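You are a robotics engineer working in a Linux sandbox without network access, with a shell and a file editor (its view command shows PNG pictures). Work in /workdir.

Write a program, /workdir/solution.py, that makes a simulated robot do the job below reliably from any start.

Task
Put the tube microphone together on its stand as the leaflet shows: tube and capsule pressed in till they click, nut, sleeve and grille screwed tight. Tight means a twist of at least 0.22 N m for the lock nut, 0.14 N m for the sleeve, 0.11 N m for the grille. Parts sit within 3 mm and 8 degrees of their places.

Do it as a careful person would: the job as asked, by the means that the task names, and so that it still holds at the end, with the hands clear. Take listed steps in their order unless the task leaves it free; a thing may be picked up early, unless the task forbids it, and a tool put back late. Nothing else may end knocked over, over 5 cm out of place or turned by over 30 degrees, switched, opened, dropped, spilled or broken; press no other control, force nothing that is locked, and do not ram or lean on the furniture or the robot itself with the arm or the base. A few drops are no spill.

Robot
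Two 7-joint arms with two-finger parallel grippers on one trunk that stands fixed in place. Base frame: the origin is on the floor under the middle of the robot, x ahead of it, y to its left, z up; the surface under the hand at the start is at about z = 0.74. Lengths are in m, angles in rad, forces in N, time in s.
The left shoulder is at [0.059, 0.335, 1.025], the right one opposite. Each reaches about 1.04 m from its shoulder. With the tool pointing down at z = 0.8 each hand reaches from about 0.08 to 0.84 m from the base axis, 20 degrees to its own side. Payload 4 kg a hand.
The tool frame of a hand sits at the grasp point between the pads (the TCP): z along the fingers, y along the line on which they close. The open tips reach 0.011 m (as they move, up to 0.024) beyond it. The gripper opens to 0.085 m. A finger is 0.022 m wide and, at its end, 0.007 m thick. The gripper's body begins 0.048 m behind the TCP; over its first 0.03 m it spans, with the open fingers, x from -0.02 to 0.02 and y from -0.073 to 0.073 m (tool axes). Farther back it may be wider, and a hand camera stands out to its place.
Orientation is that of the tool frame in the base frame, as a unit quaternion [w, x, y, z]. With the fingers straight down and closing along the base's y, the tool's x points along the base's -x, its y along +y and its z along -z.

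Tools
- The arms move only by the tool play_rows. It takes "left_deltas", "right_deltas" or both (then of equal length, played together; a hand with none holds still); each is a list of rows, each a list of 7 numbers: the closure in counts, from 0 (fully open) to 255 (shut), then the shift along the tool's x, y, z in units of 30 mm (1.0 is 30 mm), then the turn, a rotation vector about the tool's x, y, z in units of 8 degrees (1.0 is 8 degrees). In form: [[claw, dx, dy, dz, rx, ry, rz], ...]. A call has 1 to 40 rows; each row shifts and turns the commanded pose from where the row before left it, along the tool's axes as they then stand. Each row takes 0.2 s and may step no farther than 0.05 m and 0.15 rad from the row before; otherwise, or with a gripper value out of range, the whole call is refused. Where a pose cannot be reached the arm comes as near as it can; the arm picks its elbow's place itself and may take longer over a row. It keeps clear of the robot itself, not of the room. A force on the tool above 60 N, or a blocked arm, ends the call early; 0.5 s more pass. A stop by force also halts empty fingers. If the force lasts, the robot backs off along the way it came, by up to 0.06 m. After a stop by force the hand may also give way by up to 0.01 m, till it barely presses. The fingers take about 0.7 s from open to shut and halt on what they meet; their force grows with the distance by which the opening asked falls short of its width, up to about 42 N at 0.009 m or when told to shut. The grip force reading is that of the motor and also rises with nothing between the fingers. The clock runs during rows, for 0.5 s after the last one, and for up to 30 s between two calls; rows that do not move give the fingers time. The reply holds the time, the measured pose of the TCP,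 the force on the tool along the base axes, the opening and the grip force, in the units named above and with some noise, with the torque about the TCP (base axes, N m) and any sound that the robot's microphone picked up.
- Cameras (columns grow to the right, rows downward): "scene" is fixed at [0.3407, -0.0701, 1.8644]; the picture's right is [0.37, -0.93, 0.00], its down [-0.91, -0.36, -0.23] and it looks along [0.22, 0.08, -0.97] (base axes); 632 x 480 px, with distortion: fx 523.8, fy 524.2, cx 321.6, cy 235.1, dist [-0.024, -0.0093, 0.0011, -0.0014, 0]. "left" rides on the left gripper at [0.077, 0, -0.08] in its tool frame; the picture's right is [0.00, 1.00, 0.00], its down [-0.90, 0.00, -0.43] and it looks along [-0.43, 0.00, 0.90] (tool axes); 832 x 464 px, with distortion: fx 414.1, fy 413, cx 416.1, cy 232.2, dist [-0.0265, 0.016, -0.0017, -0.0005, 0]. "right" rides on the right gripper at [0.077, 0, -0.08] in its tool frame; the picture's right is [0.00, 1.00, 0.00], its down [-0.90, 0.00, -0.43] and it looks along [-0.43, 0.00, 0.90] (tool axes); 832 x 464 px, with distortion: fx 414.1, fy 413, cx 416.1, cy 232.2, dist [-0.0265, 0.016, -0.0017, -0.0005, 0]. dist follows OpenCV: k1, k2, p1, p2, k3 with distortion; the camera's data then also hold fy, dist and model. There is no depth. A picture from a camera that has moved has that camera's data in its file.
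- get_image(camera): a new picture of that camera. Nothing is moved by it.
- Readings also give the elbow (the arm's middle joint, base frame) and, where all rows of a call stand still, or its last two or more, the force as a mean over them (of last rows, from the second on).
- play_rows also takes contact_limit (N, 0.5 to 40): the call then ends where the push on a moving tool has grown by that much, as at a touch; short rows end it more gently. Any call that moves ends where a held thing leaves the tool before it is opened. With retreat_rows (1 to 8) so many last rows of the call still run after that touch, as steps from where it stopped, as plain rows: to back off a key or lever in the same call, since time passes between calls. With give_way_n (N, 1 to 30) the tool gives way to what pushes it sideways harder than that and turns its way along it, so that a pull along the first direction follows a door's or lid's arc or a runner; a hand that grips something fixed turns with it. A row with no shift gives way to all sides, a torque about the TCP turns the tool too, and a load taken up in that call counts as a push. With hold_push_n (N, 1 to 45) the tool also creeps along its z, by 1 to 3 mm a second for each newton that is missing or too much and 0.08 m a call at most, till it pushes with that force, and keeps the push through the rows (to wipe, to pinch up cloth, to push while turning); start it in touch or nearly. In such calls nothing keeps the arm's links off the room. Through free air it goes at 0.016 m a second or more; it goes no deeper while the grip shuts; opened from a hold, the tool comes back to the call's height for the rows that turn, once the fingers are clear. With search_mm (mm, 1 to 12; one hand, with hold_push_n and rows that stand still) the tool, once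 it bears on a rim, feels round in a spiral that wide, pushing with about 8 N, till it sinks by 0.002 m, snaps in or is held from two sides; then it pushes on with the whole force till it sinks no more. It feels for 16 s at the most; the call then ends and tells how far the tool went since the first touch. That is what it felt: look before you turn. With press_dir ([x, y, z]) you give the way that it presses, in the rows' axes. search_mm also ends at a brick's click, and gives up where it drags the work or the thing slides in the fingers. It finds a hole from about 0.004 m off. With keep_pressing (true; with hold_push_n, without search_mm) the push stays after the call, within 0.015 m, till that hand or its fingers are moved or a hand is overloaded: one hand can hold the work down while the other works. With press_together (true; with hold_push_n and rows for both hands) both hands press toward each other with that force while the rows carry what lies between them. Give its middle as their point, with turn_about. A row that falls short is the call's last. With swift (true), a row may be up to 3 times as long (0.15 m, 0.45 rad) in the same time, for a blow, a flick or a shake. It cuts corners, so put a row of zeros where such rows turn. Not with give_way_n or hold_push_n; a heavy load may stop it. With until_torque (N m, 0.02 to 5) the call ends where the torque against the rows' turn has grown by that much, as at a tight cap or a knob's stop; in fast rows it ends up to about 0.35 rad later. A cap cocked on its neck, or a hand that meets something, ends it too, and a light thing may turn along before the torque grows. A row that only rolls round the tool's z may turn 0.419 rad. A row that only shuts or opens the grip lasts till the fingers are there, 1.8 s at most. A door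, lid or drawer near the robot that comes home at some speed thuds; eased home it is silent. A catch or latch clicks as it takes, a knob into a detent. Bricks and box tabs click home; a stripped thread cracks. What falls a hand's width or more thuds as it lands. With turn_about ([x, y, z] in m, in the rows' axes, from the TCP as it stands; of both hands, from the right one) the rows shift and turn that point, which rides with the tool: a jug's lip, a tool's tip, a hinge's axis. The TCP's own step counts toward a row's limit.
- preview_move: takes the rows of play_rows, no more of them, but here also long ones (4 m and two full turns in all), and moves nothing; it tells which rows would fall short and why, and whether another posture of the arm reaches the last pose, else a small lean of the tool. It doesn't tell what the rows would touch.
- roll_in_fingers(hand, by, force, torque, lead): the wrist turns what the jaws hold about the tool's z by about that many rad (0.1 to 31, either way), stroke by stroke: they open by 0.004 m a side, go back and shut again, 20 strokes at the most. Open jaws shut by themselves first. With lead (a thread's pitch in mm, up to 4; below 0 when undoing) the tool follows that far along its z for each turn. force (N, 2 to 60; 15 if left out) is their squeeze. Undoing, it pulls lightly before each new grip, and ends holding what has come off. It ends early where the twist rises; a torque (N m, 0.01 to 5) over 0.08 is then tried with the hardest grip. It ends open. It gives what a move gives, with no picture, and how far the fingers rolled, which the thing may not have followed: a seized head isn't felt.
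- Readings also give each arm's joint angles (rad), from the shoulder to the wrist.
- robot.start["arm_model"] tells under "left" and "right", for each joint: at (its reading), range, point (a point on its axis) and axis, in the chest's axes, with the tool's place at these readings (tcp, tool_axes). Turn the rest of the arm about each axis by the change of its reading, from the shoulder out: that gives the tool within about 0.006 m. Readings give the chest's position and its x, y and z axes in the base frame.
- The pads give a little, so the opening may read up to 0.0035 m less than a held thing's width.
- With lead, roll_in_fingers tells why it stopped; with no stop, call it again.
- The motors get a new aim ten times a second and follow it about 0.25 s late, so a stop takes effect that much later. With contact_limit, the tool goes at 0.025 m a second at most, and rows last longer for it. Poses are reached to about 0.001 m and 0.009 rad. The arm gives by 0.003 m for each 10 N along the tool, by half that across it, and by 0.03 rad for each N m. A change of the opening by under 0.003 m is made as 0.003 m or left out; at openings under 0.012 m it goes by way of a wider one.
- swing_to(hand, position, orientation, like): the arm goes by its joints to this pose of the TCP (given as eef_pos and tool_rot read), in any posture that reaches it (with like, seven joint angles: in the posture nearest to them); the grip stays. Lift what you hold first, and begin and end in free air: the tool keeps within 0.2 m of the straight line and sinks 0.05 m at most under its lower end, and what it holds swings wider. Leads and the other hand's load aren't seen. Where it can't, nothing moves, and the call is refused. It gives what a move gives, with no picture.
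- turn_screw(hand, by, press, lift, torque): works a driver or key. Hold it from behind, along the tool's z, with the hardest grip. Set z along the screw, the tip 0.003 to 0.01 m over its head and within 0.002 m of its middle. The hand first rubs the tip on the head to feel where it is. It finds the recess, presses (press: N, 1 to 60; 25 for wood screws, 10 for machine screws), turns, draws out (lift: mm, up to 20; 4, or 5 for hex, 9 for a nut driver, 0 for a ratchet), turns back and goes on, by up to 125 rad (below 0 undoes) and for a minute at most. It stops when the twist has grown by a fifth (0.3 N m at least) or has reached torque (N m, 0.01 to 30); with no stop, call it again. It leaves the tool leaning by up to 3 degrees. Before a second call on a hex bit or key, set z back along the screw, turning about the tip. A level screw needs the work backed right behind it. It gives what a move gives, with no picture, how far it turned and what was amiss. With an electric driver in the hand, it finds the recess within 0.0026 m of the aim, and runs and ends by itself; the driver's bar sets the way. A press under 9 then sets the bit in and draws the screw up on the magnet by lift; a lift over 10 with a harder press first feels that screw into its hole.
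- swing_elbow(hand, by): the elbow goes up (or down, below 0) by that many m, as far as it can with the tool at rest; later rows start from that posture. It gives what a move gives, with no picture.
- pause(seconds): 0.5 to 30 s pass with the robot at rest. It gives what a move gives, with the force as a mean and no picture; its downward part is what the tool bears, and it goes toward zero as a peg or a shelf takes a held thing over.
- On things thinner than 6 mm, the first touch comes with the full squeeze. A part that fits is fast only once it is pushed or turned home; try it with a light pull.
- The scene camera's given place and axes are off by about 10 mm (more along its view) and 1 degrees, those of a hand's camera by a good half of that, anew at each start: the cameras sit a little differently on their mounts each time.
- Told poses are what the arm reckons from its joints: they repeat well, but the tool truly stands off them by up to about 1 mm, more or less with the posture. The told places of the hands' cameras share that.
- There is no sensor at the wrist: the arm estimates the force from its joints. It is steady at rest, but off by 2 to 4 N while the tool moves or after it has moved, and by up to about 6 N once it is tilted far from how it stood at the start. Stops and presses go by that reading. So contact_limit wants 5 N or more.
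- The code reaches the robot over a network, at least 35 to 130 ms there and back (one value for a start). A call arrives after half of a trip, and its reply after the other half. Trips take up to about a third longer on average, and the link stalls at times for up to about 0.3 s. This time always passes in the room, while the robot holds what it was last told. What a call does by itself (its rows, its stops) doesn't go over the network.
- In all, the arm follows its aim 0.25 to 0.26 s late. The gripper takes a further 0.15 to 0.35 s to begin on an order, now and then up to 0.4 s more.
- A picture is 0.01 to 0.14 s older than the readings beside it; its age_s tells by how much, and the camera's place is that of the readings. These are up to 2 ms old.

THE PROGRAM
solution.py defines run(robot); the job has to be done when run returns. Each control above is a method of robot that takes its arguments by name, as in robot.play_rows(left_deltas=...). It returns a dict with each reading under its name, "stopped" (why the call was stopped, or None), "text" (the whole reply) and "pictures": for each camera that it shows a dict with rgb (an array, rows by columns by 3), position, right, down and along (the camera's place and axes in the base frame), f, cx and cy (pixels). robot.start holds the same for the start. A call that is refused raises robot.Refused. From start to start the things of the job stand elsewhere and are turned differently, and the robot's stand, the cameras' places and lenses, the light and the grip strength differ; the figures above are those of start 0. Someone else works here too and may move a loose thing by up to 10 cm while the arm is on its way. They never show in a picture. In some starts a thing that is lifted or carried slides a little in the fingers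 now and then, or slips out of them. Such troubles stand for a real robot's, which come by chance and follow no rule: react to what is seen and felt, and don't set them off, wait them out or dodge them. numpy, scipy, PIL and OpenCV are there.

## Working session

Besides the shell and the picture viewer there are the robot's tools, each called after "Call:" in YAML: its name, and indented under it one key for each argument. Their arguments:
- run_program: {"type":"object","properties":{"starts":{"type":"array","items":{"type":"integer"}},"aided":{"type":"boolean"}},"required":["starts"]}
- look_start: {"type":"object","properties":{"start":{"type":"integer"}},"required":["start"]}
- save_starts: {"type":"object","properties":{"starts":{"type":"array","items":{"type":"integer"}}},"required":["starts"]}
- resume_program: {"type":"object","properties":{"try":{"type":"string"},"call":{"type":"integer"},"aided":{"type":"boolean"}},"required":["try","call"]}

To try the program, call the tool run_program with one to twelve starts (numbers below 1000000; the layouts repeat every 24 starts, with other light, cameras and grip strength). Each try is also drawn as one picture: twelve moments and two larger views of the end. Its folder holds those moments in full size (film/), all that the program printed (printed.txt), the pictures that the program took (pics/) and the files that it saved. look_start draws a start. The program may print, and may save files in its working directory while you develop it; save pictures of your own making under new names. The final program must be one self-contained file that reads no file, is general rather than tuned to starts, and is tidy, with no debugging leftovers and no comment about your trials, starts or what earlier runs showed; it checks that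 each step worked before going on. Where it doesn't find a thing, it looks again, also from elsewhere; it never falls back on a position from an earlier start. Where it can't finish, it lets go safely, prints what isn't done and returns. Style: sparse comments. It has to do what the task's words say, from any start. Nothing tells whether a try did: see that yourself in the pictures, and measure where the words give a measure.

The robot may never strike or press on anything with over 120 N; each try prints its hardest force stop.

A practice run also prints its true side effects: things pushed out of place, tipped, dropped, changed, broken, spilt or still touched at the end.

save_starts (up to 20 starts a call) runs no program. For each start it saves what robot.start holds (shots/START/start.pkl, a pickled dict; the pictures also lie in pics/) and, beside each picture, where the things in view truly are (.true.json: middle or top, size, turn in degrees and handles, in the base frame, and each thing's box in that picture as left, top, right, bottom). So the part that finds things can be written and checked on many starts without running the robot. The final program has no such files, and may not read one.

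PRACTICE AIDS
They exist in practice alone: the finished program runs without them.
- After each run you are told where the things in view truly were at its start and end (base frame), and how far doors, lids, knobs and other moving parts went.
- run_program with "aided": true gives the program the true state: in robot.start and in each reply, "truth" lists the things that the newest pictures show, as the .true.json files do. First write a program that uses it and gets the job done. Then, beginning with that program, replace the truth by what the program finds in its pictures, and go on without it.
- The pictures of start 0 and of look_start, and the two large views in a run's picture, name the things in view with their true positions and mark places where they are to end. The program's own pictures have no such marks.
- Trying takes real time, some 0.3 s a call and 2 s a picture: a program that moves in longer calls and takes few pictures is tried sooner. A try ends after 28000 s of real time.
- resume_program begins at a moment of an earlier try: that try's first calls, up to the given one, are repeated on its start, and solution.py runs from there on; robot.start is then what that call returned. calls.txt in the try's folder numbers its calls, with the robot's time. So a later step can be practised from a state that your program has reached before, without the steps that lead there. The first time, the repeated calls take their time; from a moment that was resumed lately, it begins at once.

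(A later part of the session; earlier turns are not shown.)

```bash
cd /workdir; cat src/50_plan.py; cat src/35_find.py
```

```text
# ---------------------------------------------------------------- the bench and what the hands can do on it

class Part:
    """How a part is gripped and where it belongs on the base (mm).

    lows: how high over its foot the pads may begin; bite: how far the tips pass its axis;
    sinks: how far it goes into or over the part below; proud: how high it may still stand once it is in.
    """

    def __init__(self, radius, length, lows, bite, x, seat, sinks, proud):
        self.radius, self.length, self.lows, self.bite = radius * MM, length * MM, np.array(lows) * MM, bite * MM
        self.seat, self.sinks, self.proud = frame((x * MM, 0, seat * MM)), sinks * MM, proud * MM
        self.middle, self.squat = Z * self.length / 2, length <= 2 * radius
        self.lying = frame(Z * self.radius) @ spin(Y, -90 * DEG) @ frame(-self.middle)
        self.flipped = frame(Z * self.length) @ spin(X, np.pi)

    def tool(self, lean, low, bite):
        """The tool's pose in the part's frame; at no lean it points down the part's axis."""
        height = low + bite * abs(np.cos(lean)) + 11 * MM * abs(np.sin(lean))
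        return frame(Z * height) @ spin(Y, lean) @ frame(axes=DOWN) @ frame(Z * (bite - fingertip(2 * self.radius)))


PARTS = {
    "ring": Part(14, 10, [2.6], 8, 0, 26, 8, 4),
    "mount": Part(26.5, 25, [12.5], 8, 0, 36, 20, 3.5),
    "nut": Part(14, 18, [3], 9, POST, 48, 8, 10),
    "body": Part(23, 46, [24], 10, 0, 40, 21, 4),
    "tube": Part(10.5, 57, [22, 14, 28], 9, 0, 79.5, 7, 4),
    "sleeve": Part(23, 86, [38, 50, 22], 16, 0, 78, 57, 5.8),
    "capsule": Part(12, 29, [9.5], 9, 0, 158, 6, 3.7),
    "grille": Part(23, 58, [8, 17], 16, 0, 156, 31, 5.8),
    "filter": Part(6, 212, [80, 66], 12, SOCKET, 17, 22, 19),
}
KEYED = {"mount": (0,), "filter": (0, np.pi)}
BEARERS = {"body": "mount", "tube": "body", "sleeve": "body", "capsule": "sleeve", "grille": "sleeve"}
STAND_OFF, RISE, FILTER_FOOT = 0.08, 0.04, 4 * MM


class Bench:
    """Where the things are: loose ones in the room's frame, fitted ones on the base."""

    def __init__(self):
        self.poses, self.fitted, self.missing = {}, {}, set(SHAPES)

    def note(self, name, pose):
        self.poses[name] = pose
        self.missing.discard(name)

    def shape(self, name):
        if name != "base":
            return SHAPES[name]
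        rig = Shape().join(SHAPES["base"], np.eye(4))
        for part, seat in self.fitted.items():
            rig.join(SHAPES[part], seat)
        return rig

    def pose(self, name):
        return self.poses["base"] @ self.fitted[name] if name in self.fitted else self.poses[name]

    def levelled(self, name):
        """A loose part's pose; a round one that lies is turned about its axis so that its x axis points up."""
        pose = self.poses[name]
        if stands(pose) or name in KEYED:
            return pose
        side = unit(np.cross(pose[:3, 2], Z))
        return frame(pose[:3, 3], np.array([np.cross(side, pose[:3, 2]), side, pose[:3, 2]]).T)

    def seat(self, name):
        aside = self.fitted[BEARERS[name]][:3, 3] * (1, 1, 0) if BEARERS.get(name) in self.fitted else 0
        return self.poses["base"] @ shifted(PARTS[name].seat, aside)

    def disc(self):
        """The top of the base's disc: its middle and its radius."""
        return apply(self.poses["base"], (DISC * MM, 0, 16 * MM)), 0.1

    def on_base(self, name):
        middle, reach = self.disc()
        return norm((apply(self.poses[name], PARTS[name].middle) - middle)[:2]) < reach

    def names(self, without):
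        return [name for name in [*self.poses, *self.fitted] if name not in without]

    def hulls(self, *without):
        return sum((SHAPES[name].hull.at(self.pose(name)) for name in self.names(without)), Solids())

    def screens(self, *without):
        without = {*without, *self.missing}
        without |= set(self.fitted) if "base" in without else set()
        return sum((SHAPES[name].solids.at(self.pose(name)) for name in self.names(without)), Solids())

    def free_spots(self, name, near):
        """A few roomy places on the table within easy reach."""
        points = table_points(0.03, TABLE)
        points = points[(np.abs(points[:, :2] - (0.5, 0.07)) < (0.15, 0.4)).all(1)]
        room = self.hulls(name).distance(points + 0.02 * Z) - PARTS[name].length / 2
        worth, spots = np.minimum(room, 0.08) - 0.06 * norm(points - near), []
        for _ in range(3):
            spots.append(points[worth.argmax()])
            worth[norm(points - spots[-1]) < 0.1] = -1
        return spots


def stands(pose):
    return abs(pose[2, 2]) > 0.7


def backed(tools, by):
    return tools @ frame(-Z * by)


def raised(tools, by):
    return frame(Z * by) @ tools


def spins(angles):
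    return np.array([spin(Z, angle) for angle in angles])


def clearance(paths, width, solids, floor=TABLE):
    """For each path of tool poses, the least gap of the gripper to the solids; negative if it meets the floor."""
    balls = gripper_balls(width)
    points = spread_over(paths, balls)
    gap, live = np.full(len(paths), -1.0), (points[..., 2] - balls[:, 3]).min((1, 2)) > floor
    if live.any():
        margins = np.where(np.arange(len(balls)) < 24, 0, 2 * MM)
        gap[live] = (solids.distance(points[live]) - balls[:, 3] - margins).min((1, 2))
    return gap


def crowding(gap):
    return np.where(gap > 0.5 * MM, 3 * np.maximum(1 - gap / (10 * MM), 0) ** 2, np.inf)


class Grasp:
    """A way to hold a part: the tool's pose in its frame, the width between the pads and how it is liked."""

    def __init__(self, tool, width, cost, key):
        self.tool, self.width, self.cost, self.key = tool, width, cost, key


class Move:
    """A tool pose with the opening and the posture in which to go for it."""

    def __init__(self, cost, tool, opening, posture):
        self.cost, self.tool, self.opening, self.posture = cost, tool, opening, posture


class Plan:
    def __init__(self, cost=np.inf, hand=None, grasp=None, pick=None, place=None):
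        self.cost, self.hand, self.grasp, self.pick, self.place = cost, hand, grasp, pick, place


def cheapest(options):
    return min(options, key=lambda option: option.cost, default=Plan())


def side_grasps(name, pose):
    """Grasps on the round wall of a part as it rests."""
    part, grasps = PARTS[name], []
    flipped = stands(pose) and pose[2, 2] < 0
    if flipped:
        leans = (45, 60)
    elif stands(pose):
        leans = (75, 85, 60) if name == "filter" else (0, 10, 20, 35, 50, 70)
    else:
        leans = (45, 60, 30, 90, 120, 135) if name in ("ring", "nut", "body") else (75, 90, 60, 45, 105, 120, 135)
    for lean, k, shallow in itertools.product({*leans, *(-a for a in leans)}, range(len(part.lows)), (0, 1)):
        sin, cos = abs(np.sin(lean * DEG)), abs(np.cos(lean * DEG))
        bite = 5.5 * MM if shallow else part.bite
        if (flipped or not stands(pose)) and not (name == "filter" and shallow):
            bite = min(bite, (part.radius - 2 * MM - 11 * MM * cos) / sin)
        if bite > 3 * MM and not (shallow and bite < 5 * MM):
            tool = part.tool(lean * DEG, part.lows[k], bite)
            cost = 0.8 * abs(abs(lean) - leans[0]) * DEG + 0.4 * k + 0.8 * shallow
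            if lean < -40:  # the camera would hang below the hand, and see little of the seat
                cost += 2 if name == "filter" else 0.7
            grasps.append(Grasp(part.flipped @ tool if flipped else tool, 2 * part.radius, cost, (lean, k)))
    return sorted(grasps, key=lambda grasp: grasp.cost)


def end_grasps(name, pose):
    """Grasps on both ends of a lying part, for one that lies too close beside something."""
    part = PARTS[name]
    if stands(pose) or part.length > OPEN - 0.015:
        return []
    across = frame(part.middle) @ spin(Y, 90 * DEG)
    return [Grasp(across @ frame((0, aside * MM, 0), DOWN) @ spin(Z, side * 90 * DEG) @ frame(Z * (bite - fingertip(part.length))),
                  part.length, 1.5 + abs(aside) / 8 + k, ("ends", side))
            for k, bite in enumerate((min(part.radius - 3 * MM, 9 * MM), 4 * MM))
            for aside, side in itertools.product((0, 3.5, -3.5, 7, -7), (1, -1))]


def rated(hand, paths, cost, solids):
    """Adds the arm's cost to that of the paths; also gives the postures to start them in."""
    postures, live = np.zeros((len(paths), 7)), np.isfinite(cost)
    cost = cost.copy()
    if live.any():
        arm, postures[live] = hand.rate(paths[live], solids)
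        cost[live] += arm
    return cost, postures


def rate_reaches(tools, local, name, width, others, gaps):
    """Rates tool poses as places to shut or open the fingers on a part, coming or going along the tool's z."""
    sweeps, own = (np.stack([backed(poses, by) for by in (0, 0.012, 0.03, 0.055, STAND_OFF)], 1) for poses in (tools, local))
    shut = crowding(clearance(np.stack([raised(tools, by) for by in (0, 0.025, 0.05)], 1), width, others) + 2 * MM)
    live = np.isfinite(shut)
    openings = np.minimum(width + np.array(gaps) * MM, OPEN)
    costs = np.full((len(gaps), len(tools)), np.inf)
    for k, opening in enumerate(openings if live.any() else ()):
        gap = np.minimum(clearance(sweeps[live], opening, others),
                         clearance(own[live], opening, SHAPES[name].hull, -np.inf) + 3 * MM)
        costs[k, live] = crowding(gap) + 0.5 * (1 - gaps[k] / max(gaps)) ** 2
    return np.maximum(costs.min(0), shut), openings[costs.argmin(0)]


def rate_picks(hand, bench, name, grasp, turns):
    """A Move for each turn about the part's axis from which it may be picked up."""
    pose, others = bench.levelled(name), bench.hulls(name) + ROOM
    local = spins(turns) @ grasp.tool
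    tools = pose @ local
    cost, openings = rate_reaches(tools, local, name, grasp.width, others, (24, 14, 8))
    cost += 0 if stands(pose) else 2.5 * np.abs(dot(tools[:, :3, 2], pose[:3, 1]))
    paths = np.stack([backed(tools, STAND_OFF), backed(tools, STAND_OFF / 2), tools, raised(tools, 0.05)], 1)
    cost, postures = rated(hand, paths, cost, others)
    return [Move(*row) for row in zip(cost, tools, openings, postures)]


def rate_places(hand, bench, name, grasp, targets, turns, rise):
    """A Move for each target and each turn about the part's axis with which it may be lowered there."""
    others = bench.hulls(name) + ROOM
    local = np.tile(spins(turns) @ grasp.tool, (len(targets), 1, 1))
    tools = np.repeat(targets, len(turns), 0) @ local
    cost, openings = rate_reaches(tools, local, name, grasp.width, others, (14, 8))
    paths = np.stack([raised(tools, rise), raised(tools, rise / 2), tools, backed(tools, 0.05)], 1)
    live = np.isfinite(cost)
    cost[live] += crowding(clearance(paths[live, :2], grasp.width, others) + 4 * MM)
    cost, postures = rated(hand, paths, cost, others)
    return [Move(*row) for row in zip(cost, tools, openings, postures)]


ROUND = np.arange(24) * 15 * DEG


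def plan_transfer(hands, bench, name, dislike):
    """The best way to bring a part from where it rests to its seat."""
    best, turns = Plan(), np.arange(144) * 2.5 * DEG if name == "filter" else ROUND
    for grasp, hand in itertools.product(side_grasps(name, bench.poses[name]), hands):
        cost = grasp.cost + dislike[hand.side, grasp.key]
        if cost + 0.7 > best.cost:
            continue
        picks = rate_picks(hand, bench, name, grasp, turns)
        if cost + cheapest(picks).cost >= best.cost:
            continue
        places = rate_places(hand, bench, name, grasp, [bench.seat(name)], turns, PARTS[name].sinks + RISE)
        if name in KEYED:
            pairs = [(pick, places[(k + round(angle / turns[1])) % len(turns)])
                     for k, pick in enumerate(picks) for angle in KEYED[name]]
        else:
            pairs = [(cheapest(picks), cheapest(places))]
        best = cheapest([best] + [Plan(cost + a.cost + b.cost, hand, grasp, a, b) for a, b in pairs])
    return best


def rate_lays(hand, bench, name, grasp, near, lift=0.0):
    """The best Move that stands or lays a held part where it is easy to take again, or the filter in its holder."""
    part, moves, others = PARTS[name], [], bench.hulls(name) + ROOM
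    if name == "filter" and "holder" in bench.poses:
        moves += rate_places(hand, bench, name, grasp, [raised(bench.poses["holder"], FILTER_FOOT)], KEYED[name], 0.05)
    for rest, usual, possible in ((np.eye(4), part.squat, part.radius > 0.013), (part.lying, not part.squat, name != "mount")):
        if possible:
            targets = np.array([frame(spot) @ turned @ rest for spot in bench.free_spots(name, near) for turned in spins(ROUND[::3])])
            tools = targets @ side_grasps(name, rest)[0].tool
            again = np.min([arm.rate(np.stack([backed(tools, STAND_OFF), tools], 1), others)[0] for arm in (hand, hand.other)], 0)
            for move, more in zip(rate_places(hand, bench, name, grasp, raised(targets, lift), (0, np.pi), 0.05), np.repeat(again, 2)):
                move.cost += 0.5 * min(more, 6) + (not usual)
                moves.append(move)
    return cheapest(moves)


def plan_shift(hands, bench, name, dislike):
    """The best way to take a part out of an awkward place and put it down where it is easy to grip."""
    pose, best = bench.poses[name], Plan()
    turns = ROUND if stands(pose) else np.r_[-6:7, 18:31] * 7.5 * DEG
    grasps = [] if stands(pose) and name == "filter" else side_grasps(name, pose) + end_grasps(name, pose)
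    plans = [Plan(0.3 * grasp.cost + dislike[hand.side, grasp.key], hand, grasp,
                  cheapest(rate_picks(hand, bench, name, grasp, turns))) for grasp in grasps for hand in hands]
    for plan in sorted(plans, key=lambda plan: plan.cost + plan.pick.cost):
        if plan.cost + plan.pick.cost + 0.5 >= best.cost:
            break
        plan.cost += plan.pick.cost + rate_lays(plan.hand, bench, name, plan.grasp, pose[:3, 3]).cost
        best = cheapest([best, plan])
    return best


def plan_push(hands, bench, name):
    """How to push on the top of a seated part with the shut fingers."""
    top, others, plans = raised(bench.seat(name), PARTS[name].length), bench.hulls(name) + ROOM, []
    for lean, hand in itertools.product((0, 12, -12, 25, -25), hands):
        local = spins(ROUND) @ spin(Y, lean * DEG) @ backed(frame(axes=DOWN), fingertip(0))
        paths = np.stack([raised(top @ local, by) for by in (0.05, 0.025, 0)], 1)
        cost, postures = rated(hand, paths, crowding(clearance(paths, 0, others)), others)
        k = cost.argmin()
        plans.append(Plan(cost[k] + 0.04 * abs(lean), hand, None, Move(cost[k], paths[k, -1], 0, postures[k])))
    return cheapest(plans)


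def plan_strokes(hands, bench, name, low, bite):
    """How to turn a part on its seat clockwise: the plan's pick is where a stroke begins, its place how far it goes."""
    part, others, step = PARTS[name], bench.hulls(name) + ROOM, 10 * DEG
    best = Plan()
    for lean, hand in itertools.product((0, 8, -8, 16, -16, 25, -25, 35, -35, 50, -50), hands):
        if 0.8 + 0.03 * abs(lean) > best.cost:
            break
        local = spins(-np.arange(36) * step) @ part.tool(lean * DEG, low, bite)
        tools = bench.seat(name) @ local
        crowd, _ = rate_reaches(tools, local, name, 2 * part.radius, others, (12,))
        q = hand.chain.inverse(np.stack([tools, raised(tools, 0.01), backed(tools, 0.05)], 1))
        cost = hand.chain.strain(q).max(1) + crowd[:, None]
        q, backed_off, live = q[:, 0], q[:, 2], np.isfinite(cost)
        cost[live] += np.where(hand.arm_gap(hand.chain.forward(q[live])[1], others) > 0.03, 0, np.inf)
        smooth = np.nan_to_num(np.abs(np.roll(q, -1, 0) - q), nan=9).max(2) < 0.45
        worst = cost
        for count in range(1, 29 if lean == 0 else 15):
            worst = np.maximum(np.where(np.roll(smooth, 1 - count, 0), worst, np.inf), np.roll(cost, -count, 0))
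            k, branch = np.unravel_index(worst.argmin(), worst.shape)
            total = worst[k, branch] + 3 / (count * step) + 0.03 * abs(lean)
            if total < best.cost:
                start = Move(total, tools[k], 2 * part.radius + 0.012, backed_off[k, branch])
                best = Plan(total, hand, Grasp(local[k], 2 * part.radius, 0, lean), start, count * step)
    return best


def rate_looks(hand, bench, point, distance, tilts, without):
    """Moves that point the hand's camera at a point."""
    tools = []
    for tilt, way in [(t * DEG, w) for t in tilts for w in (ROUND[::2] if t else [0])]:
        tipped = turn(np.array([np.cos(way), np.sin(way), 0]) * tilt)
        tools += [frame(point, tipped @ turn(Z * roll) @ DOWN) @ frame(-Z * distance) @ inv(CAMERA) for roll in ROUND[::2]]
    tools, solids = np.array(tools), bench.hulls() + ROOM
    cost = crowding(clearance(tools[:, None], OPEN, solids, TABLE + 0.055) / 3 - 5 * MM)
    screens = bench.screens(*without)
    around = point + 0.015 * np.array([X, Y, -X, -Y, Z])
    cost += [2 * screens.hide(around, (tool @ CAMERA)[:3, 3]).mean() if np.isfinite(c) else 0 for tool, c in zip(tools, cost)]
    cost, postures = rated(hand, tools[:, None], cost, solids)
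    return [Move(c, tool, OPEN, q) for c, tool, q in zip(cost, tools, postures) if np.isfinite(c)]


# ---------------------------------------------------------------- finding things on the table

TABLE_TOP = np.array([0.6, 0.1, TABLE]), 1.0  # a level top that things may lie on: its middle and its radius
PERCHED = 0.05, 2 * MM  # how far the tilt and the height of a thing that is not flat on the table may be off


def table_points(step, height):
    x, y = np.meshgrid(np.arange(0.27, 1.0, step), np.arange(-0.47, 0.68, step), indexing="ij")
    return np.stack([x, y, np.full_like(x, height)], -1).reshape(-1, 3)


def blobs(colour, radius, height, views, screens, hulls=Solids(), top=TABLE_TOP, count=8):
    """The free places on a top where the views agree best on a patch of a colour."""
    step, (middle, reach) = float(np.clip(radius / 3, 0.004, 0.012)), top
    points = table_points(step, middle[2] + height)
    found = [view.looks_like(colour, points) for view in views]
    live = np.flatnonzero((np.max(found, 0) > 0.3) & (norm(points - middle) < reach))
    live = live[hulls.distance(points[live]) > 0]
    total, seen = np.zeros(len(points)), np.full(len(points), 0.3)
    for view, values in zip(views, found):
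        eye = view.pose[:3, 3]
        behind = eye + (points[live] - eye) * (eye[2] - middle[2] - 4 * MM) / (eye[2] - middle[2] - height)
        keep = live[view.visible(behind, Solids(), screens, 5 * MM)]
        total[keep] += values[keep]
        seen[keep] += 1
    evidence = blur(((total / seen) ** 2).reshape(len(np.unique(points[:, 0])), -1), 0.6 * radius / step).ravel()
    places = []
    while len(places) < count and evidence.max() > 0.02:
        places.append(points[evidence.argmax()])
        evidence[norm(points - places[-1]) < 1.5 * radius + 0.01] = 0
    return places


def colour_scores(view, shape, pose, shifts, others, most=120):
    """For each shift of the pose, how many of the shape's visible spots have their colour; and their count."""
    eye = apply(inv(pose), view.pose[:3, 3])
    sight, normal = unit(eye - shape.spots[:, :3]), shape.spots[:, 3:6]
    shows_ceiling = (2 * dot(sight, normal)[:, None] * normal - sight) @ pose[2, :3] > 0.5
    spots = shape.spots[(dot(sight, normal) > 0.25) & (shows_ceiling | (shape.spots[:, 6] != MIRROR))]
    pick, share = sample(len(spots), most)
    spots = spots[pick]
    points = apply(pose, spots[:, :3])
    keep = view.visible(points, shape.solids.at(pose), others)
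    total = np.zeros(len(shifts))
    for colour in np.unique(spots[keep, 6]):
        found = view.looks_like(int(colour), points[keep][spots[keep, 6] == colour] + shifts[:, None])
        shows_hand = colour == MIRROR and norm(eye) < 0.215
        total += np.maximum(found, 0.8 * shows_hand).sum(1)
    return total * share, len(keep) * share


def colour_match(shape, pose, views, others, shifts=np.zeros((1, 3))):
    sums, counts = zip(*(colour_scores(view, shape, pose, shifts, others) for view in views))
    return (sum(sums) + 1) / (sum(counts) + 4)


def absent(shape, pose, views, others):
    """Whether the views have a thing's place in plain sight, without its colours."""
    sums, counts = zip(*(colour_scores(view, shape, pose, np.zeros((1, 3)), others) for view in views))
    return sum(counts) > 20 and sum(sums)[0] < 0.3 * sum(counts)


def extent(shape):
    """The middle of a shape and how far it reaches from there."""
    middle = (shape.points.min(0) + shape.points.max(0)) / 2
    return middle, norm(shape.points - middle).max()


def yaws(pose, point, reach, step):
    return turned_about(pose, point, grid(reach, step, [[1.0]])[:, 0]) if reach else [pose]


class Sighting:
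    """A pose of a thing, and how well the edges and the colours in the pictures agree with it."""

    def __init__(self, pose, support, colour):
        self.pose, self.support, self.colour = pose, support, colour
        self.credible, self.sure = support * colour > 0.07, support * colour > 0.13

    def doubted(self, share):
        return Sighting(self.pose, share * self.support, self.colour)


UNSEEN = Sighting(None, 0, 0)


def best_of(sightings):
    return max(sightings, key=lambda sighting: sighting.support * sighting.colour)


def settle(shape, pose, views, others, swing, reach=5 * MM, tilt=1e-4, rise=2e-4, count=3):
    """Fits a thing that rests near a pose."""
    (middle, size), sightings = extent(shape), []
    spread = (0.004, 0.004, rise, tilt, tilt, 0.08 if swing else 1e-4)
    poses = yaws(pose, apply(pose, middle), swing, min(4 * MM / size, 7 * DEG))
    for pose, _ in peaks(shape, poses, views, grid(reach, max(reach / 8, MM)), others, max(reach / (4 * MM), 1.5), count=count):
        pose, support = refine(shape, pose, views, spread, frame(apply(pose, middle)), others, (4, 3, 2, 1.5, 1.5))
        sightings.append(Sighting(pose, support, colour_match(shape, pose, views, others)[0]))
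    return best_of(sightings)


def slanted(name, place, views, others, propped):
    """Fits a part that rests at any slant about over a place, on the table or propped on something."""
    shape, (core, at, most, rest) = SHAPES[name], PIECES.get(name, (SHAPES[name], np.eye(4), 165, None))
    middle, poses, sightings = extent(core)[0], [], [UNSEEN]
    place = np.r_[place[:2], TABLE]
    views = [view for view in views if view.inside(view.pixels(place), -40)] or views
    for tilt in np.arange(15, most + 1, 15) * DEG:
        tipped = spin(Y, tilt) @ frame(-middle)
        poses += turned_about(shifted(tipped, place - Z * apply(tipped, core.points)[:, 2].min()), place, ROUND)
    shifts = np.vstack([grid(0.024, 0.004) + Z * rise * MM for rise in ((0, 8, 16, 24) if propped else (0,))])
    spread = (3e-3, 3e-3, 3e-3, 0.1, 0.1, 0.1)
    for pose, _ in peaks(core, poses, views, shifts, others, 4, count=8):
        pose = refine(core, pose, views, spread, frame(apply(pose, middle)), others, (7, 5, 4, 3))[0]
        if rest:
            turns = pose @ spins(np.arange(120) * 3 * DEG) @ inv(at)
            pose = seek(rest, turns, views, np.zeros((1, 3)), others + core.solids.at(pose), 3, 400)[0]
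            leans = [pose @ at @ frame(axes=turn(lean)) @ inv(at) for lean in grid(15 * DEG, 3 * DEG)]
            pose = seek(shape, leans, views, grid(4 * MM, 2 * MM, (X, Y, Z)), others, 2)[0]
        pose, support = refine(shape, pose, views, spread, frame(apply(pose @ at, middle)), others, (4, 3, 2, 1.5, 1.5))
        if -6 * MM < apply(pose, shape.points)[:, 2].min() - TABLE < (0.04 if propped else 6 * MM):
            sightings.append(Sighting(pose, support, colour_match(shape, pose, views, others)[0]))
    return best_of(sightings).doubted(0.75)


def tube_profiles(pose, view, along):
    """Along a lying tube: how light and how streaky its core is, and what lines run beside and across the core."""
    axis, across = pose[:3, 2], np.arange(-12, 12.1, 0.5)
    side = unit(np.cross(axis, view.pose[:3, 3] - pose[:3, 3]))
    points = pose[:3, 3] + (along[:, None, None] * axis + across[:, None] * side) * MM
    grey, core = np.log(lookup(view.rgb, view.pixels(points)) + 4).mean(2), abs(across) <= 5
    streaks = cv2.GaussianBlur(grey, (0, 0), sigmaX=0.5, sigmaY=3)
    streaks = abs(np.roll(streaks, 2, 1) + np.roll(streaks, -2, 1) - 2 * streaks)
    lines = sum(abs(np.gradient(np.gradient(grey, axis=k), axis=k)) for k in (0, 1))
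    bars = abs(np.gradient(cv2.GaussianBlur(grey, (0, 0), sigmaX=2, sigmaY=0.5), axis=0))
    return (np.percentile(grey[:, core], 30, axis=1), np.log(np.median(streaks[:, core], 1) + 0.004),
            np.log(lines[:, abs(abs(across) - 8.8) < 1.8].mean(1) + 1e-4),
            np.log(np.median(bars[:, abs(across) <= 8], 1) + 0.004))


def tube_way_round(pose, views):
    """The lying tube's pose, shifted and turned end for end so that pins, plate and dome are where the views have them."""
    middle, along = apply(pose, Z * 26 * MM), np.arange(-24, 76.1, 0.5)
    views = [view for view in views if abs(dot(unit(view.pose[:3, 3] - middle), pose[:3, 2])) < 0.5]
    if not views:
        return pose
    light, pins, glass, bars = np.mean([tube_profiles(pose, view, along) for view in views], 0)
    # Each cue is greater over the first stretch of the tube than over the second (mm from the ends of the pins).
    cues = ((light, (8, 13.5), (15.5, 21)), (light, (52.5, 56), (46, 51)), (0.5 * light, (1, 13), (46, 51)),
            (0.7 * pins, (1, 9), (-9, -2)), (0.7 * pins, (9, 13), (39.5, 43)),
            (0.8 * glass, (46, 52), (1, 7)), (0.7 * glass, (40, 52), (57, 64)),
            (0.4 * bars, (13.5, 15.5), (17, 24)), (0.3 * bars, (37.5, 39.5), (29, 36)))

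    def likeness(guess):
        way, shift = guess
        at = along[::way] - shift
        return sum(cue[(at >= a) & (at <= b)].mean() - cue[(at >= c) & (at <= d)].mean() for cue, (a, b), (c, d) in cues)

    way, shift = max(itertools.product((1, -1), np.arange(-11, 11.1, 0.5)), key=likeness)
    return turned_about(pose, middle, [np.pi * (way < 0)])[0] @ frame(Z * shift * MM)


def nut_way_round(pose, views):
    """The nut's pose, turned end for end if the views show its hole at the other end."""
    def holed(end):
        facing = [view for view in views if dot(unit(end[:3, 3] - view.pose[:3, 3]), end[:3, 2]) > 0.35
                  and len(view.outline(NUT_HOLE, end)[0]) > 8]
        return max((refine(NUT_HOLE, end, [view], (6e-4, 6e-4, 6e-4, 0, 0, 0))[1] for view in facing), default=0.06)

    return max(pose, pose @ PARTS["nut"].flipped, key=holed)


def hunt(shape, rest, turns, views, others, hulls, patch, top):
    """Looks all over a top for a thing in a rest pose, by the colour that it then shows from above."""
    (middle, size), play = extent(shape), () if top is TABLE_TOP else PERCHED
    upper = shape.spots[shape.spots[:, 3:6] @ rest[2, :3] > 0.3]
    colour = np.bincount(upper[:, 6].astype(int)).argmax()
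    height = min(apply(rest, upper[upper[:, 6] == colour, :3])[:, 2].mean(), 0.03 if size > 0.1 else 0.1)
    found, core = [UNSEEN], (shape.spots[::5, :3] + middle) / 2
    for place in blobs(colour, patch, height, views, others, hulls, top):
        near = [view for view in views if view.inside(view.pixels(place), -40)] or views
        centred, tried = shifted(rest, np.r_[place[:2] - apply(rest, middle)[:2], top[0][2]]), []
        for pose in turned_about(centred, place, ROUND if turns else [0]):
            for reach in (0.6 * size, 0.15 * size):
                shifts = grid(reach, reach / 4)
                match = colour_match(shape, pose, near, others, shifts)
                pose = shifted(pose, shifts[(match - 0.2 * norm(shifts)).argmax()])
            tried.append((match.max(), pose))
        best = max(match for match, _ in tried)
        if best < max(0.3, 0.7 * best_of(found).colour):
            continue
        step, scored = 0.02 * size + 0.5 * MM, []
        for match, pose in tried:
            if match > 0.8 * best:
                poses = yaws(pose, apply(pose, middle), 5 * DEG if turns and size > 0.05 else 0, 5 * DEG)
                pose, score = seek(shape, poses, near, grid((12 if size > 0.2 else 6) * step, step), others, 1.5 + 10 * size)
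                scored.append((score * match, pose))
        scored.sort(key=lambda row: -row[0])
        sightings = [settle(shape, pose, near, others, 7 * DEG * turns, 5 * MM, *play, count=1) for _, pose in scored[:3]]
        found += [sighting for sighting in sightings if hulls.distance(apply(sighting.pose, core)).min() > -2 * MM]
    return best_of(found).doubted(0.6 if play else 1)
```

```bash
cd /workdir; cat src/10_geom.py; cat dev/wrap.py; cat dev/full.py; cat dev/sum.sh; ls runs | tail -20
```

```text
"""Puts the tube microphone together on its stand, in the order of the leaflet."""
import collections
import contextlib
import copy
import itertools

import cv2
import numpy as np
from scipy.spatial.transform import Rotation

MM = 0.001
DEG = np.pi / 180
TABLE = 0.74
HANDS = ("left", "right")
X, Y, Z = np.eye(3)


class Trouble(Exception):
    """A step did not go as planned."""


class Unreachable(Trouble):
    """An arm has no way to a pose."""


# ---------------------------------------------------------------- geometry

def norm(v):
    return np.linalg.norm(v, axis=-1)


def unit(v):
    v = np.asarray(v, float)
    return v / np.maximum(norm(v)[..., None], 1e-12)


def turn(vector):
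    return Rotation.from_rotvec(vector).as_matrix()


def turn_of(matrix):
    return Rotation.from_matrix(matrix).as_rotvec()


def frame(place=(0, 0, 0), axes=np.eye(3)):
    pose = np.eye(4)
    pose[:3, :3], pose[:3, 3] = axes, place
    return pose


def spin(axis, angle):
    return frame(axes=turn(axis * angle))


def inv(pose):
    return frame(-pose[:3, :3].T @ pose[:3, 3], pose[:3, :3].T)


def apply(pose, points):
    return np.asarray(points) @ pose[:3, :3].T + pose[:3, 3]


def shifted(pose, by):
    return frame(pose[:3, 3] + by, pose[:3, :3])


def apart(a, b):
    """Distance and angle between two poses."""
    return norm(a[:3, 3] - b[:3, 3]), norm(turn_of(a[:3, :3].T @ b[:3, :3]))


def nudge(step):
    return frame(step[:3], turn(step[3:]))


def part_way(a, b, share):
    change = inv(a) @ b
    return a @ nudge(share * np.r_[change[:3, 3], turn_of(change[:3, :3])])


def heading(v):
    return np.arctan2(v[1], v[0])


class Solids:
    """Boxes and cylinders; a row holds the middle, the axes, the half sizes and whether it is round."""

    def __init__(self, rows=()):
        self.rows = np.reshape(rows, (-1, 16))
        self.middle, self.half = self.rows[:, :3], self.rows[:, 12:15]
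        self.axes, self.round = self.rows[:, 3:12].reshape(-1, 3, 3), self.rows[:, 15] > 0

    @staticmethod
    def one(pose, half, is_round=False):
        return Solids(np.r_[pose[:3, 3], pose[:3, :3].ravel(), half, is_round])

    def __add__(self, other):
        return Solids(np.vstack([self.rows, other.rows]))

    def at(self, pose):
        return Solids(np.c_[apply(pose, self.middle), (pose[:3, :3] @ self.axes).reshape(-1, 9), self.rows[:, 12:]])

    def local(self, points):
        return (points[None] - self.middle[:, None]) @ self.axes

    def distance(self, points):
        flat = points.reshape(-1, 3)
        best = np.full(len(flat), 1.0)
        for middle, axes, half, is_round in zip(self.middle, self.axes, self.half, self.round):
            q = np.abs((flat - middle) @ axes)
            if is_round:
                q[:, 0], q[:, 1] = np.hypot(q[:, 0], q[:, 1]), -1
            q -= half
            out = np.maximum(q, 0)
            deep = np.minimum(np.maximum(np.maximum(q[:, 0], q[:, 1]), q[:, 2]), 0)
            best = np.minimum(best, np.sqrt(np.einsum("ij,ij->i", out, out)) + deep)
        return best.reshape(points.shape[:-1])

    def hide(self, points, eye, grow=0.0):
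        """Which points have a solid between them and the eye."""
        if not len(self.rows) or not len(points):
            return np.zeros(len(points), bool)
        start = self.local(points)
        way = self.local(eye[None]) - start + 1e-12
        half = np.maximum(self.half + grow, 1e-5)[:, None]
        t0, t1 = (-half - start) / way, (half - start) / way
        enter, leave = np.minimum(t0, t1).max(2), np.maximum(t0, t1).min(2)
        a, b = (way[..., :2] ** 2).sum(2), (way * start)[..., :2].sum(2)
        root = b * b - a * ((start[..., :2] ** 2).sum(2) - half[..., 0] ** 2)
        width = np.sqrt(np.maximum(root, 0))
        enter = np.where(self.round[:, None], np.maximum(enter, (-b - width) / a), enter)
        leave = np.where(self.round[:, None], np.minimum(leave, (-b + width) / a), leave)
        return (np.maximum(enter, 0) < np.minimum(leave, 1)).any(0)


# ================= dev harness
import pickle, base64, time as _time, os
np.set_printoptions(suppress=True, linewidth=200, precision=4)
class Spy:
    def __init__(self, robot, n=0):
        self._r = robot; self.start = robot.start; self.Refused = robot.Refused; self.n = n; self.f = open('log.txt', 'w'); self.loud = False
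    def __getattr__(self, name):
        def call(**k):
            short = {a: (f'{len(b)} rows claw {b[-1][0]:.0f} sum {np.sum(b,0)[1:].round(2)}' if a.endswith('deltas') else np.round(b, 3).tolist() if isinstance(b, list) else b) for a, b in k.items() if a != 'like'}
            try: r = getattr(self._r, name)(**k)
            except self.Refused as e:
                self.f.write(f'REFUSED {name} {short} {e}\n'); self.f.flush(); raise
            self.n += 1
            h = k.get('hand') or ('left' if 'left_deltas' in k else 'right' if 'right_deltas' in k else None)
            line = f'#{self.n} {name} ' + ' '.join(f'{b}' if a.endswith('deltas') or a in ('hand', 'camera') else f'{a}={b}' for a, b in short.items() if name != 'swing_to' or a == 'hand')
            if 'time' in r: line += f' t={r["time"]}'
            if h: line += f' pos={r[h+"_eef_pos"]} F={r[h+"_wrist_force"]} T={r[h+"_wrist_torque"]} w={r[h+"_gripper_width"]} g={r[h+"_gripper_force"]}'
            extra = [l for l in r['text'].split('\n') if l and not l.startswith(('left_', 'right_', 'time:', 'chest')) and 'joints allow' not in l] if name != 'get_image' else []
            other = {a: b for a, b in r.items() if not a.startswith(('left_', 'right_', 'chest')) and a not in ('time', 'text', 'pictures', 'taken', 'truth', 'stopped') and 'joints allow' not in a and b}
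            line += f' | {extra} {list(other)}' if extra or other else ''
            self.f.write(line + '\n'); self.f.flush()
            if self.loud: print(line)
            return r
        return call
def say(*a):
    print(*a); SPY.f.write('  ' + ' '.join(map(str, a)) + '\n'); SPY.f.flush()
def show(p): return f'{(p[:3,3]/MM).round(1)} z={p[:3,2].round(3)} hx={heading(p[:3,0])/DEG:.1f}'
def overlay(tag, views, items, others=Solids(), size=480):
    ims = []
    for v in views:
        im = (255*(np.clip(v.rgb, 0, 255)/255.)**0.6).astype(np.uint8)
        U = [v.outline(s, p, others)[1] for s, p in items]; allu = np.vstack(U)
        if len(allu) == 0: allu = np.array([[0, 0], v.size])
        c = (allu.min(0)+allu.max(0))/2; r = (allu.max(0)-allu.min(0)).max()/2*1.1+12; zoom = size/2/r; o = c-r
        im = cv2.warpAffine(im, np.array([[zoom, 0, -o[0]*zoom], [0, zoom, -o[1]*zoom]]), (size, size), flags=cv2.INTER_CUBIC)
        for u in U:
            for a in u: cv2.circle(im, tuple(int(t) for t in np.round((a-o)*zoom*16)), 10, (0, 255, 0), -1, cv2.LINE_AA, 4)
        cv2.putText(im, f'{SPY.n} {tag}', (4, 16), 0, 0.55, (255, 255, 0), 1, cv2.LINE_AA)
        ims.append(im)
    overlay.k += 1
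    cv2.imwrite(f'ov_{SPY.n:03d}_{overlay.k:03d}_{tag}.jpg', ims[-1][..., ::-1])
overlay.k = 0
def note(*a): SPY.f.write('  ' + ' '.join(map(str, a)) + '\n'); SPY.f.flush()
def patch(cls, name):
    def deco(f):
        old = getattr(cls, name); setattr(cls, name, lambda self, *a, **k: f(old, self, *a, **k))
    return deco
def sg(s): return f'sup {s.support:.2f} col {s.colour:.2f}' + ('' if s.credible else ' NO')
LAST = []
_best_of = best_of
def best_of(s): b = _best_of(s); LAST[:] = [b, list(s)]; return b
_refine = refine
SUP = []
def refine(*a, **k): r = _refine(*a, **k); SUP.append(r[1]); del SUP[:-5]; return r
_calibrate = calibrate
def calibrate(views, base, mount):
    r = _calibrate(views, base, mount); note('calibrate', (r[0][:3, 3] / MM).round(1), (turn_of(r[0][:3, :3]) / DEG).round(2), show(r[1]), np.round(r[2:], 2)); return r
@patch(Job, 'hunt')
def _(old, self, name, views, upset):
    s = old(self, name, views, upset); note('hunt', name, s.pose is not None and show(s.pose), sg(s)); return s
@patch(Job, 'spot')
def _(old, self, name, view, *a, **k):
    p = self.bench.poses[name]; ok = old(self, name, view, *a, **k); s = LAST[0]
    if name == 'filter' and self.in_holder(): note('spot filter in holder', ok, round(SUP[-1], 2)); overlay('spot_filter', [view], [(SHAPES[name], self.bench.poses[name])], self.bench.screens(name)); return ok
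    note('spot', name, show(s.pose), 'moved', ((s.pose[:3, 3] - p[:3, 3]) / MM).round(1), round(apart(s.pose, p)[1] / DEG, 1), sg(s), [round(float(x.support), 2) for x in LAST[1]])
    overlay('spot_' + name, [view], [(self.bench.shape(name), s.pose)], self.bench.screens(name)); return ok
@patch(Job, 'fit_held')
def _(old, self, hand, view, doubt):
    h = old(self, hand, view, doubt); d = inv(hand.held) @ h
    note('held', hand.cargo, 'slid', ((h[:3, 3] - hand.held[:3, 3]) / MM).round(1), 'turned', (turn_of(h[:3, :3] @ hand.held[:3, :3].T) / DEG).round(1), 'sup', np.round(SUP[-2:], 2))
    overlay('held_' + hand.cargo, [view], [(SHAPES[hand.cargo], view.tool @ h)], self.bench.screens()); return h
@patch(Job, 'sight_base')
def _(old, self, views, name):
    B = self.bench; p = B.poses['base']; b = BEARERS.get(name); ok = old(self, views, name); q = B.poses['base']
    note('base', 'moved', ((q[:3, 3] - p[:3, 3]) / MM).round(1), round(wrapped(heading(q[:3, 0]) - heading(p[:3, 0])) / DEG, 2), 'sup', np.round(SUP[-3 if b and ok else -2:], 2), (B.fitted[b][:3, 3] / MM).round(1) if b else '', '' if ok else 'GONE')
    overlay('base', views[-1:], [(B.shape('base'), q)], B.screens('base')); return ok
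@patch(Job, 'sight_seated')
def _(old, self, name, views, askew):
    s = old(self, name, views, askew); note('seated', name, show(inv(self.bench.seat(name)) @ s.pose), sg(s), len(views), askew)
    overlay('seated_' + name, views[-1:], [(SHAPES[name], s.pose)], self.bench.screens(name)); return s
@patch(Job, 'choose')
def _(old, self, name, e):
    t = _time.time(); p = old(self, name, e); note('plan', name, round(p.cost, 1), p.hand.side, p.grasp.key, 'direct' if p.place else 'SHIFT', f'open {p.pick.opening / MM:.0f} {_time.time() - t:.0f}s'); return p
@patch(Job, 'lower')
def _(old, self, hand, tool, *a):
    r = old(self, hand, tool, *a); note('lowered', hand.cargo, round(r / MM, 1)); return r
@patch(Job, 'stroke')
def _(old, self, plan, *a):
    r = old(self, plan, *a); note('stroke', plan.grasp.key, np.round(a[1:], 2), '->', round(r[0], 2), int(r[1])); return r
@patch(Job, 'recover')
def _(old, self):
    e = sys.exc_info()[1]; note('RECOVER', e)
    if e is not None:
        k = len(self.done); TROUBLES[k] += 1
        if TROUBLES[k] > MAXT or _time.time() - T0 > 5000: raise Abort()
    return old(self)
class Abort(BaseException): pass
TROUBLES = collections.Counter(); MAXT = 3
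@patch(Job, 'assemble')
def _(old, self):
    try: return old(self)
    except Exception:
        import traceback; say(traceback.format_exc()[-1500:]); raise
@patch(Job, 'work_on')
def _(old, self, name):
    checkpoint(self, name); note('==', name, f'real {_time.time() - T0:.0f}s'); return old(self, name)
@patch(Job, 'place')
def _(old, self, hand): return old(self, hand)
import sys; T0 = _time.time()
def checkpoint(job, tag, **more):
    job.hands[0].call('pause', seconds=0.5)
    keep = lambda d: {k: v for k, v in d.items() if k not in ('robot', 'other', 'reading', 'hands', 'bench', 'chain', 'grasp', 'unexplored', 'explore', 'work_on')}
    pickle.dump(dict(job=keep(vars(job)), bench=vars(job.bench), hands=[keep(vars(h)) for h in job.hands], chains=[vars(h.chain) for h in job.hands], n=SPY.n, more=more), open(f'state_{SPY.n:03d}_{tag}.pkl', 'wb'))
def restore(robot):
    global SPY
    s = min((pickle.loads(base64.b64decode(x)) for x in STATE), key=lambda s: sum(norm(h['aim'][:3, 3] - robot.start[h['side'] + '_eef_pos']) for h in s['hands'])); SPY = Spy(robot, s['n'])
    job = Job.__new__(Job); vars(job).update(s['job']); job.bench = Bench(); job.unexplored = Solids(); vars(job.bench).update(s['bench']); job.hands = []
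    for d, c in zip(s['hands'], s['chains']):
        h = Hand.__new__(Hand); vars(h).update(d); h.robot = SPY; h.reading = robot.start; h.grasp = None; 'aim' in d or h.lose_aim(); h.chain = Chain.__new__(Chain); vars(h.chain).update(c); job.hands.append(h)
    job.hands[0].other, job.hands[1].other = job.hands[::-1]
    job.more = s['more']; vars(job).setdefault('wound', 0); vars(job).setdefault('choice', None); vars(job).setdefault('reseated', set())
    return job
def begin(robot):
    global SPY
    if STATE: return restore(robot)
    SPY = Spy(robot); return Job(SPY)
def truth(job, *names, cam='scene'):
    r = SPY.get_image(camera=cam)
    say('TRUTH', *[f"{t['name']} {t['centre']} yaw {t['yaw']} tilt {t['tilt']} ft {t.get('foot_top_z')};" for t in (r.get('truth') or {} if isinstance(r.get('truth'), list) else (r.get('truth') or {}).get('things', [])) if any(n in t['name'] for n in names)])
def inbase(job, hand): return show(inv(job.bench.poses['base']) @ hand.pose @ hand.held)
_twr = tube_way_round
def tube_way_round(p, v):
    q = _twr(p, v); note('tube way', 'kept' if dot(q[:3, 2], p[:3, 2]) > 0 else 'FLIPPED', show(q)); return q
_run, _Job = run, Job
def run(robot):
    global Job
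    job = begin(robot)
    if STATE:
        job.explore = lambda: True; work = job.work_on; done = list(job.done); job.done = []
        job.work_on = lambda name: name in done or work(name)
    Job = lambda robot: job
    try: _run(SPY)
    except Abort: say('ABORTED')
    print(f'calls {SPY.n} real {_time.time() - T0:.0f}s')
#!/bin/bash
for d in /workdir/runs/$1*; do echo "#### $d"; grep -E "^  (==|RECOVER|stroke|seated|lowered|plan|tube way|hunt base|ABORT|Trace)" $d/log.txt | python3 -c "
import sys,re
out=[];st=[]
for l in sys.stdin:
    l=l.strip()
    if l.startswith('stroke'):
        m=re.match(r'stroke (\S+) \[\s*(\S+)\s+(\S+)\s+(\S+)\s+(\S+)\s*\] -> (\S+) (\S+)',l)
        st.append((m[1],('f' if float(m[3])>0.1 else 's'+m[4].rstrip('.')+':')+m[6]+('!' if m[7] in('1','True') else '')));continue
    if st: print('   strokes lean',st[0][0],' '.join(s[1] for s in st)); st=[]
    l=re.sub(r'z=\[[^]]*\] ','',l); l=re.sub(r' +',' ',l)
    print(('' if l.startswith('==') else '   ')+l[:170])
"; done
033_start259
033_start261
033_start262
033_start264
033_start265
033_start267
034_start251
034_start257
034_start259
034_start261
034_start262
034_start264
035_start262
036_start264
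037_start336
037_start347
037_start353
037_start355
037_start357
037_start358
```

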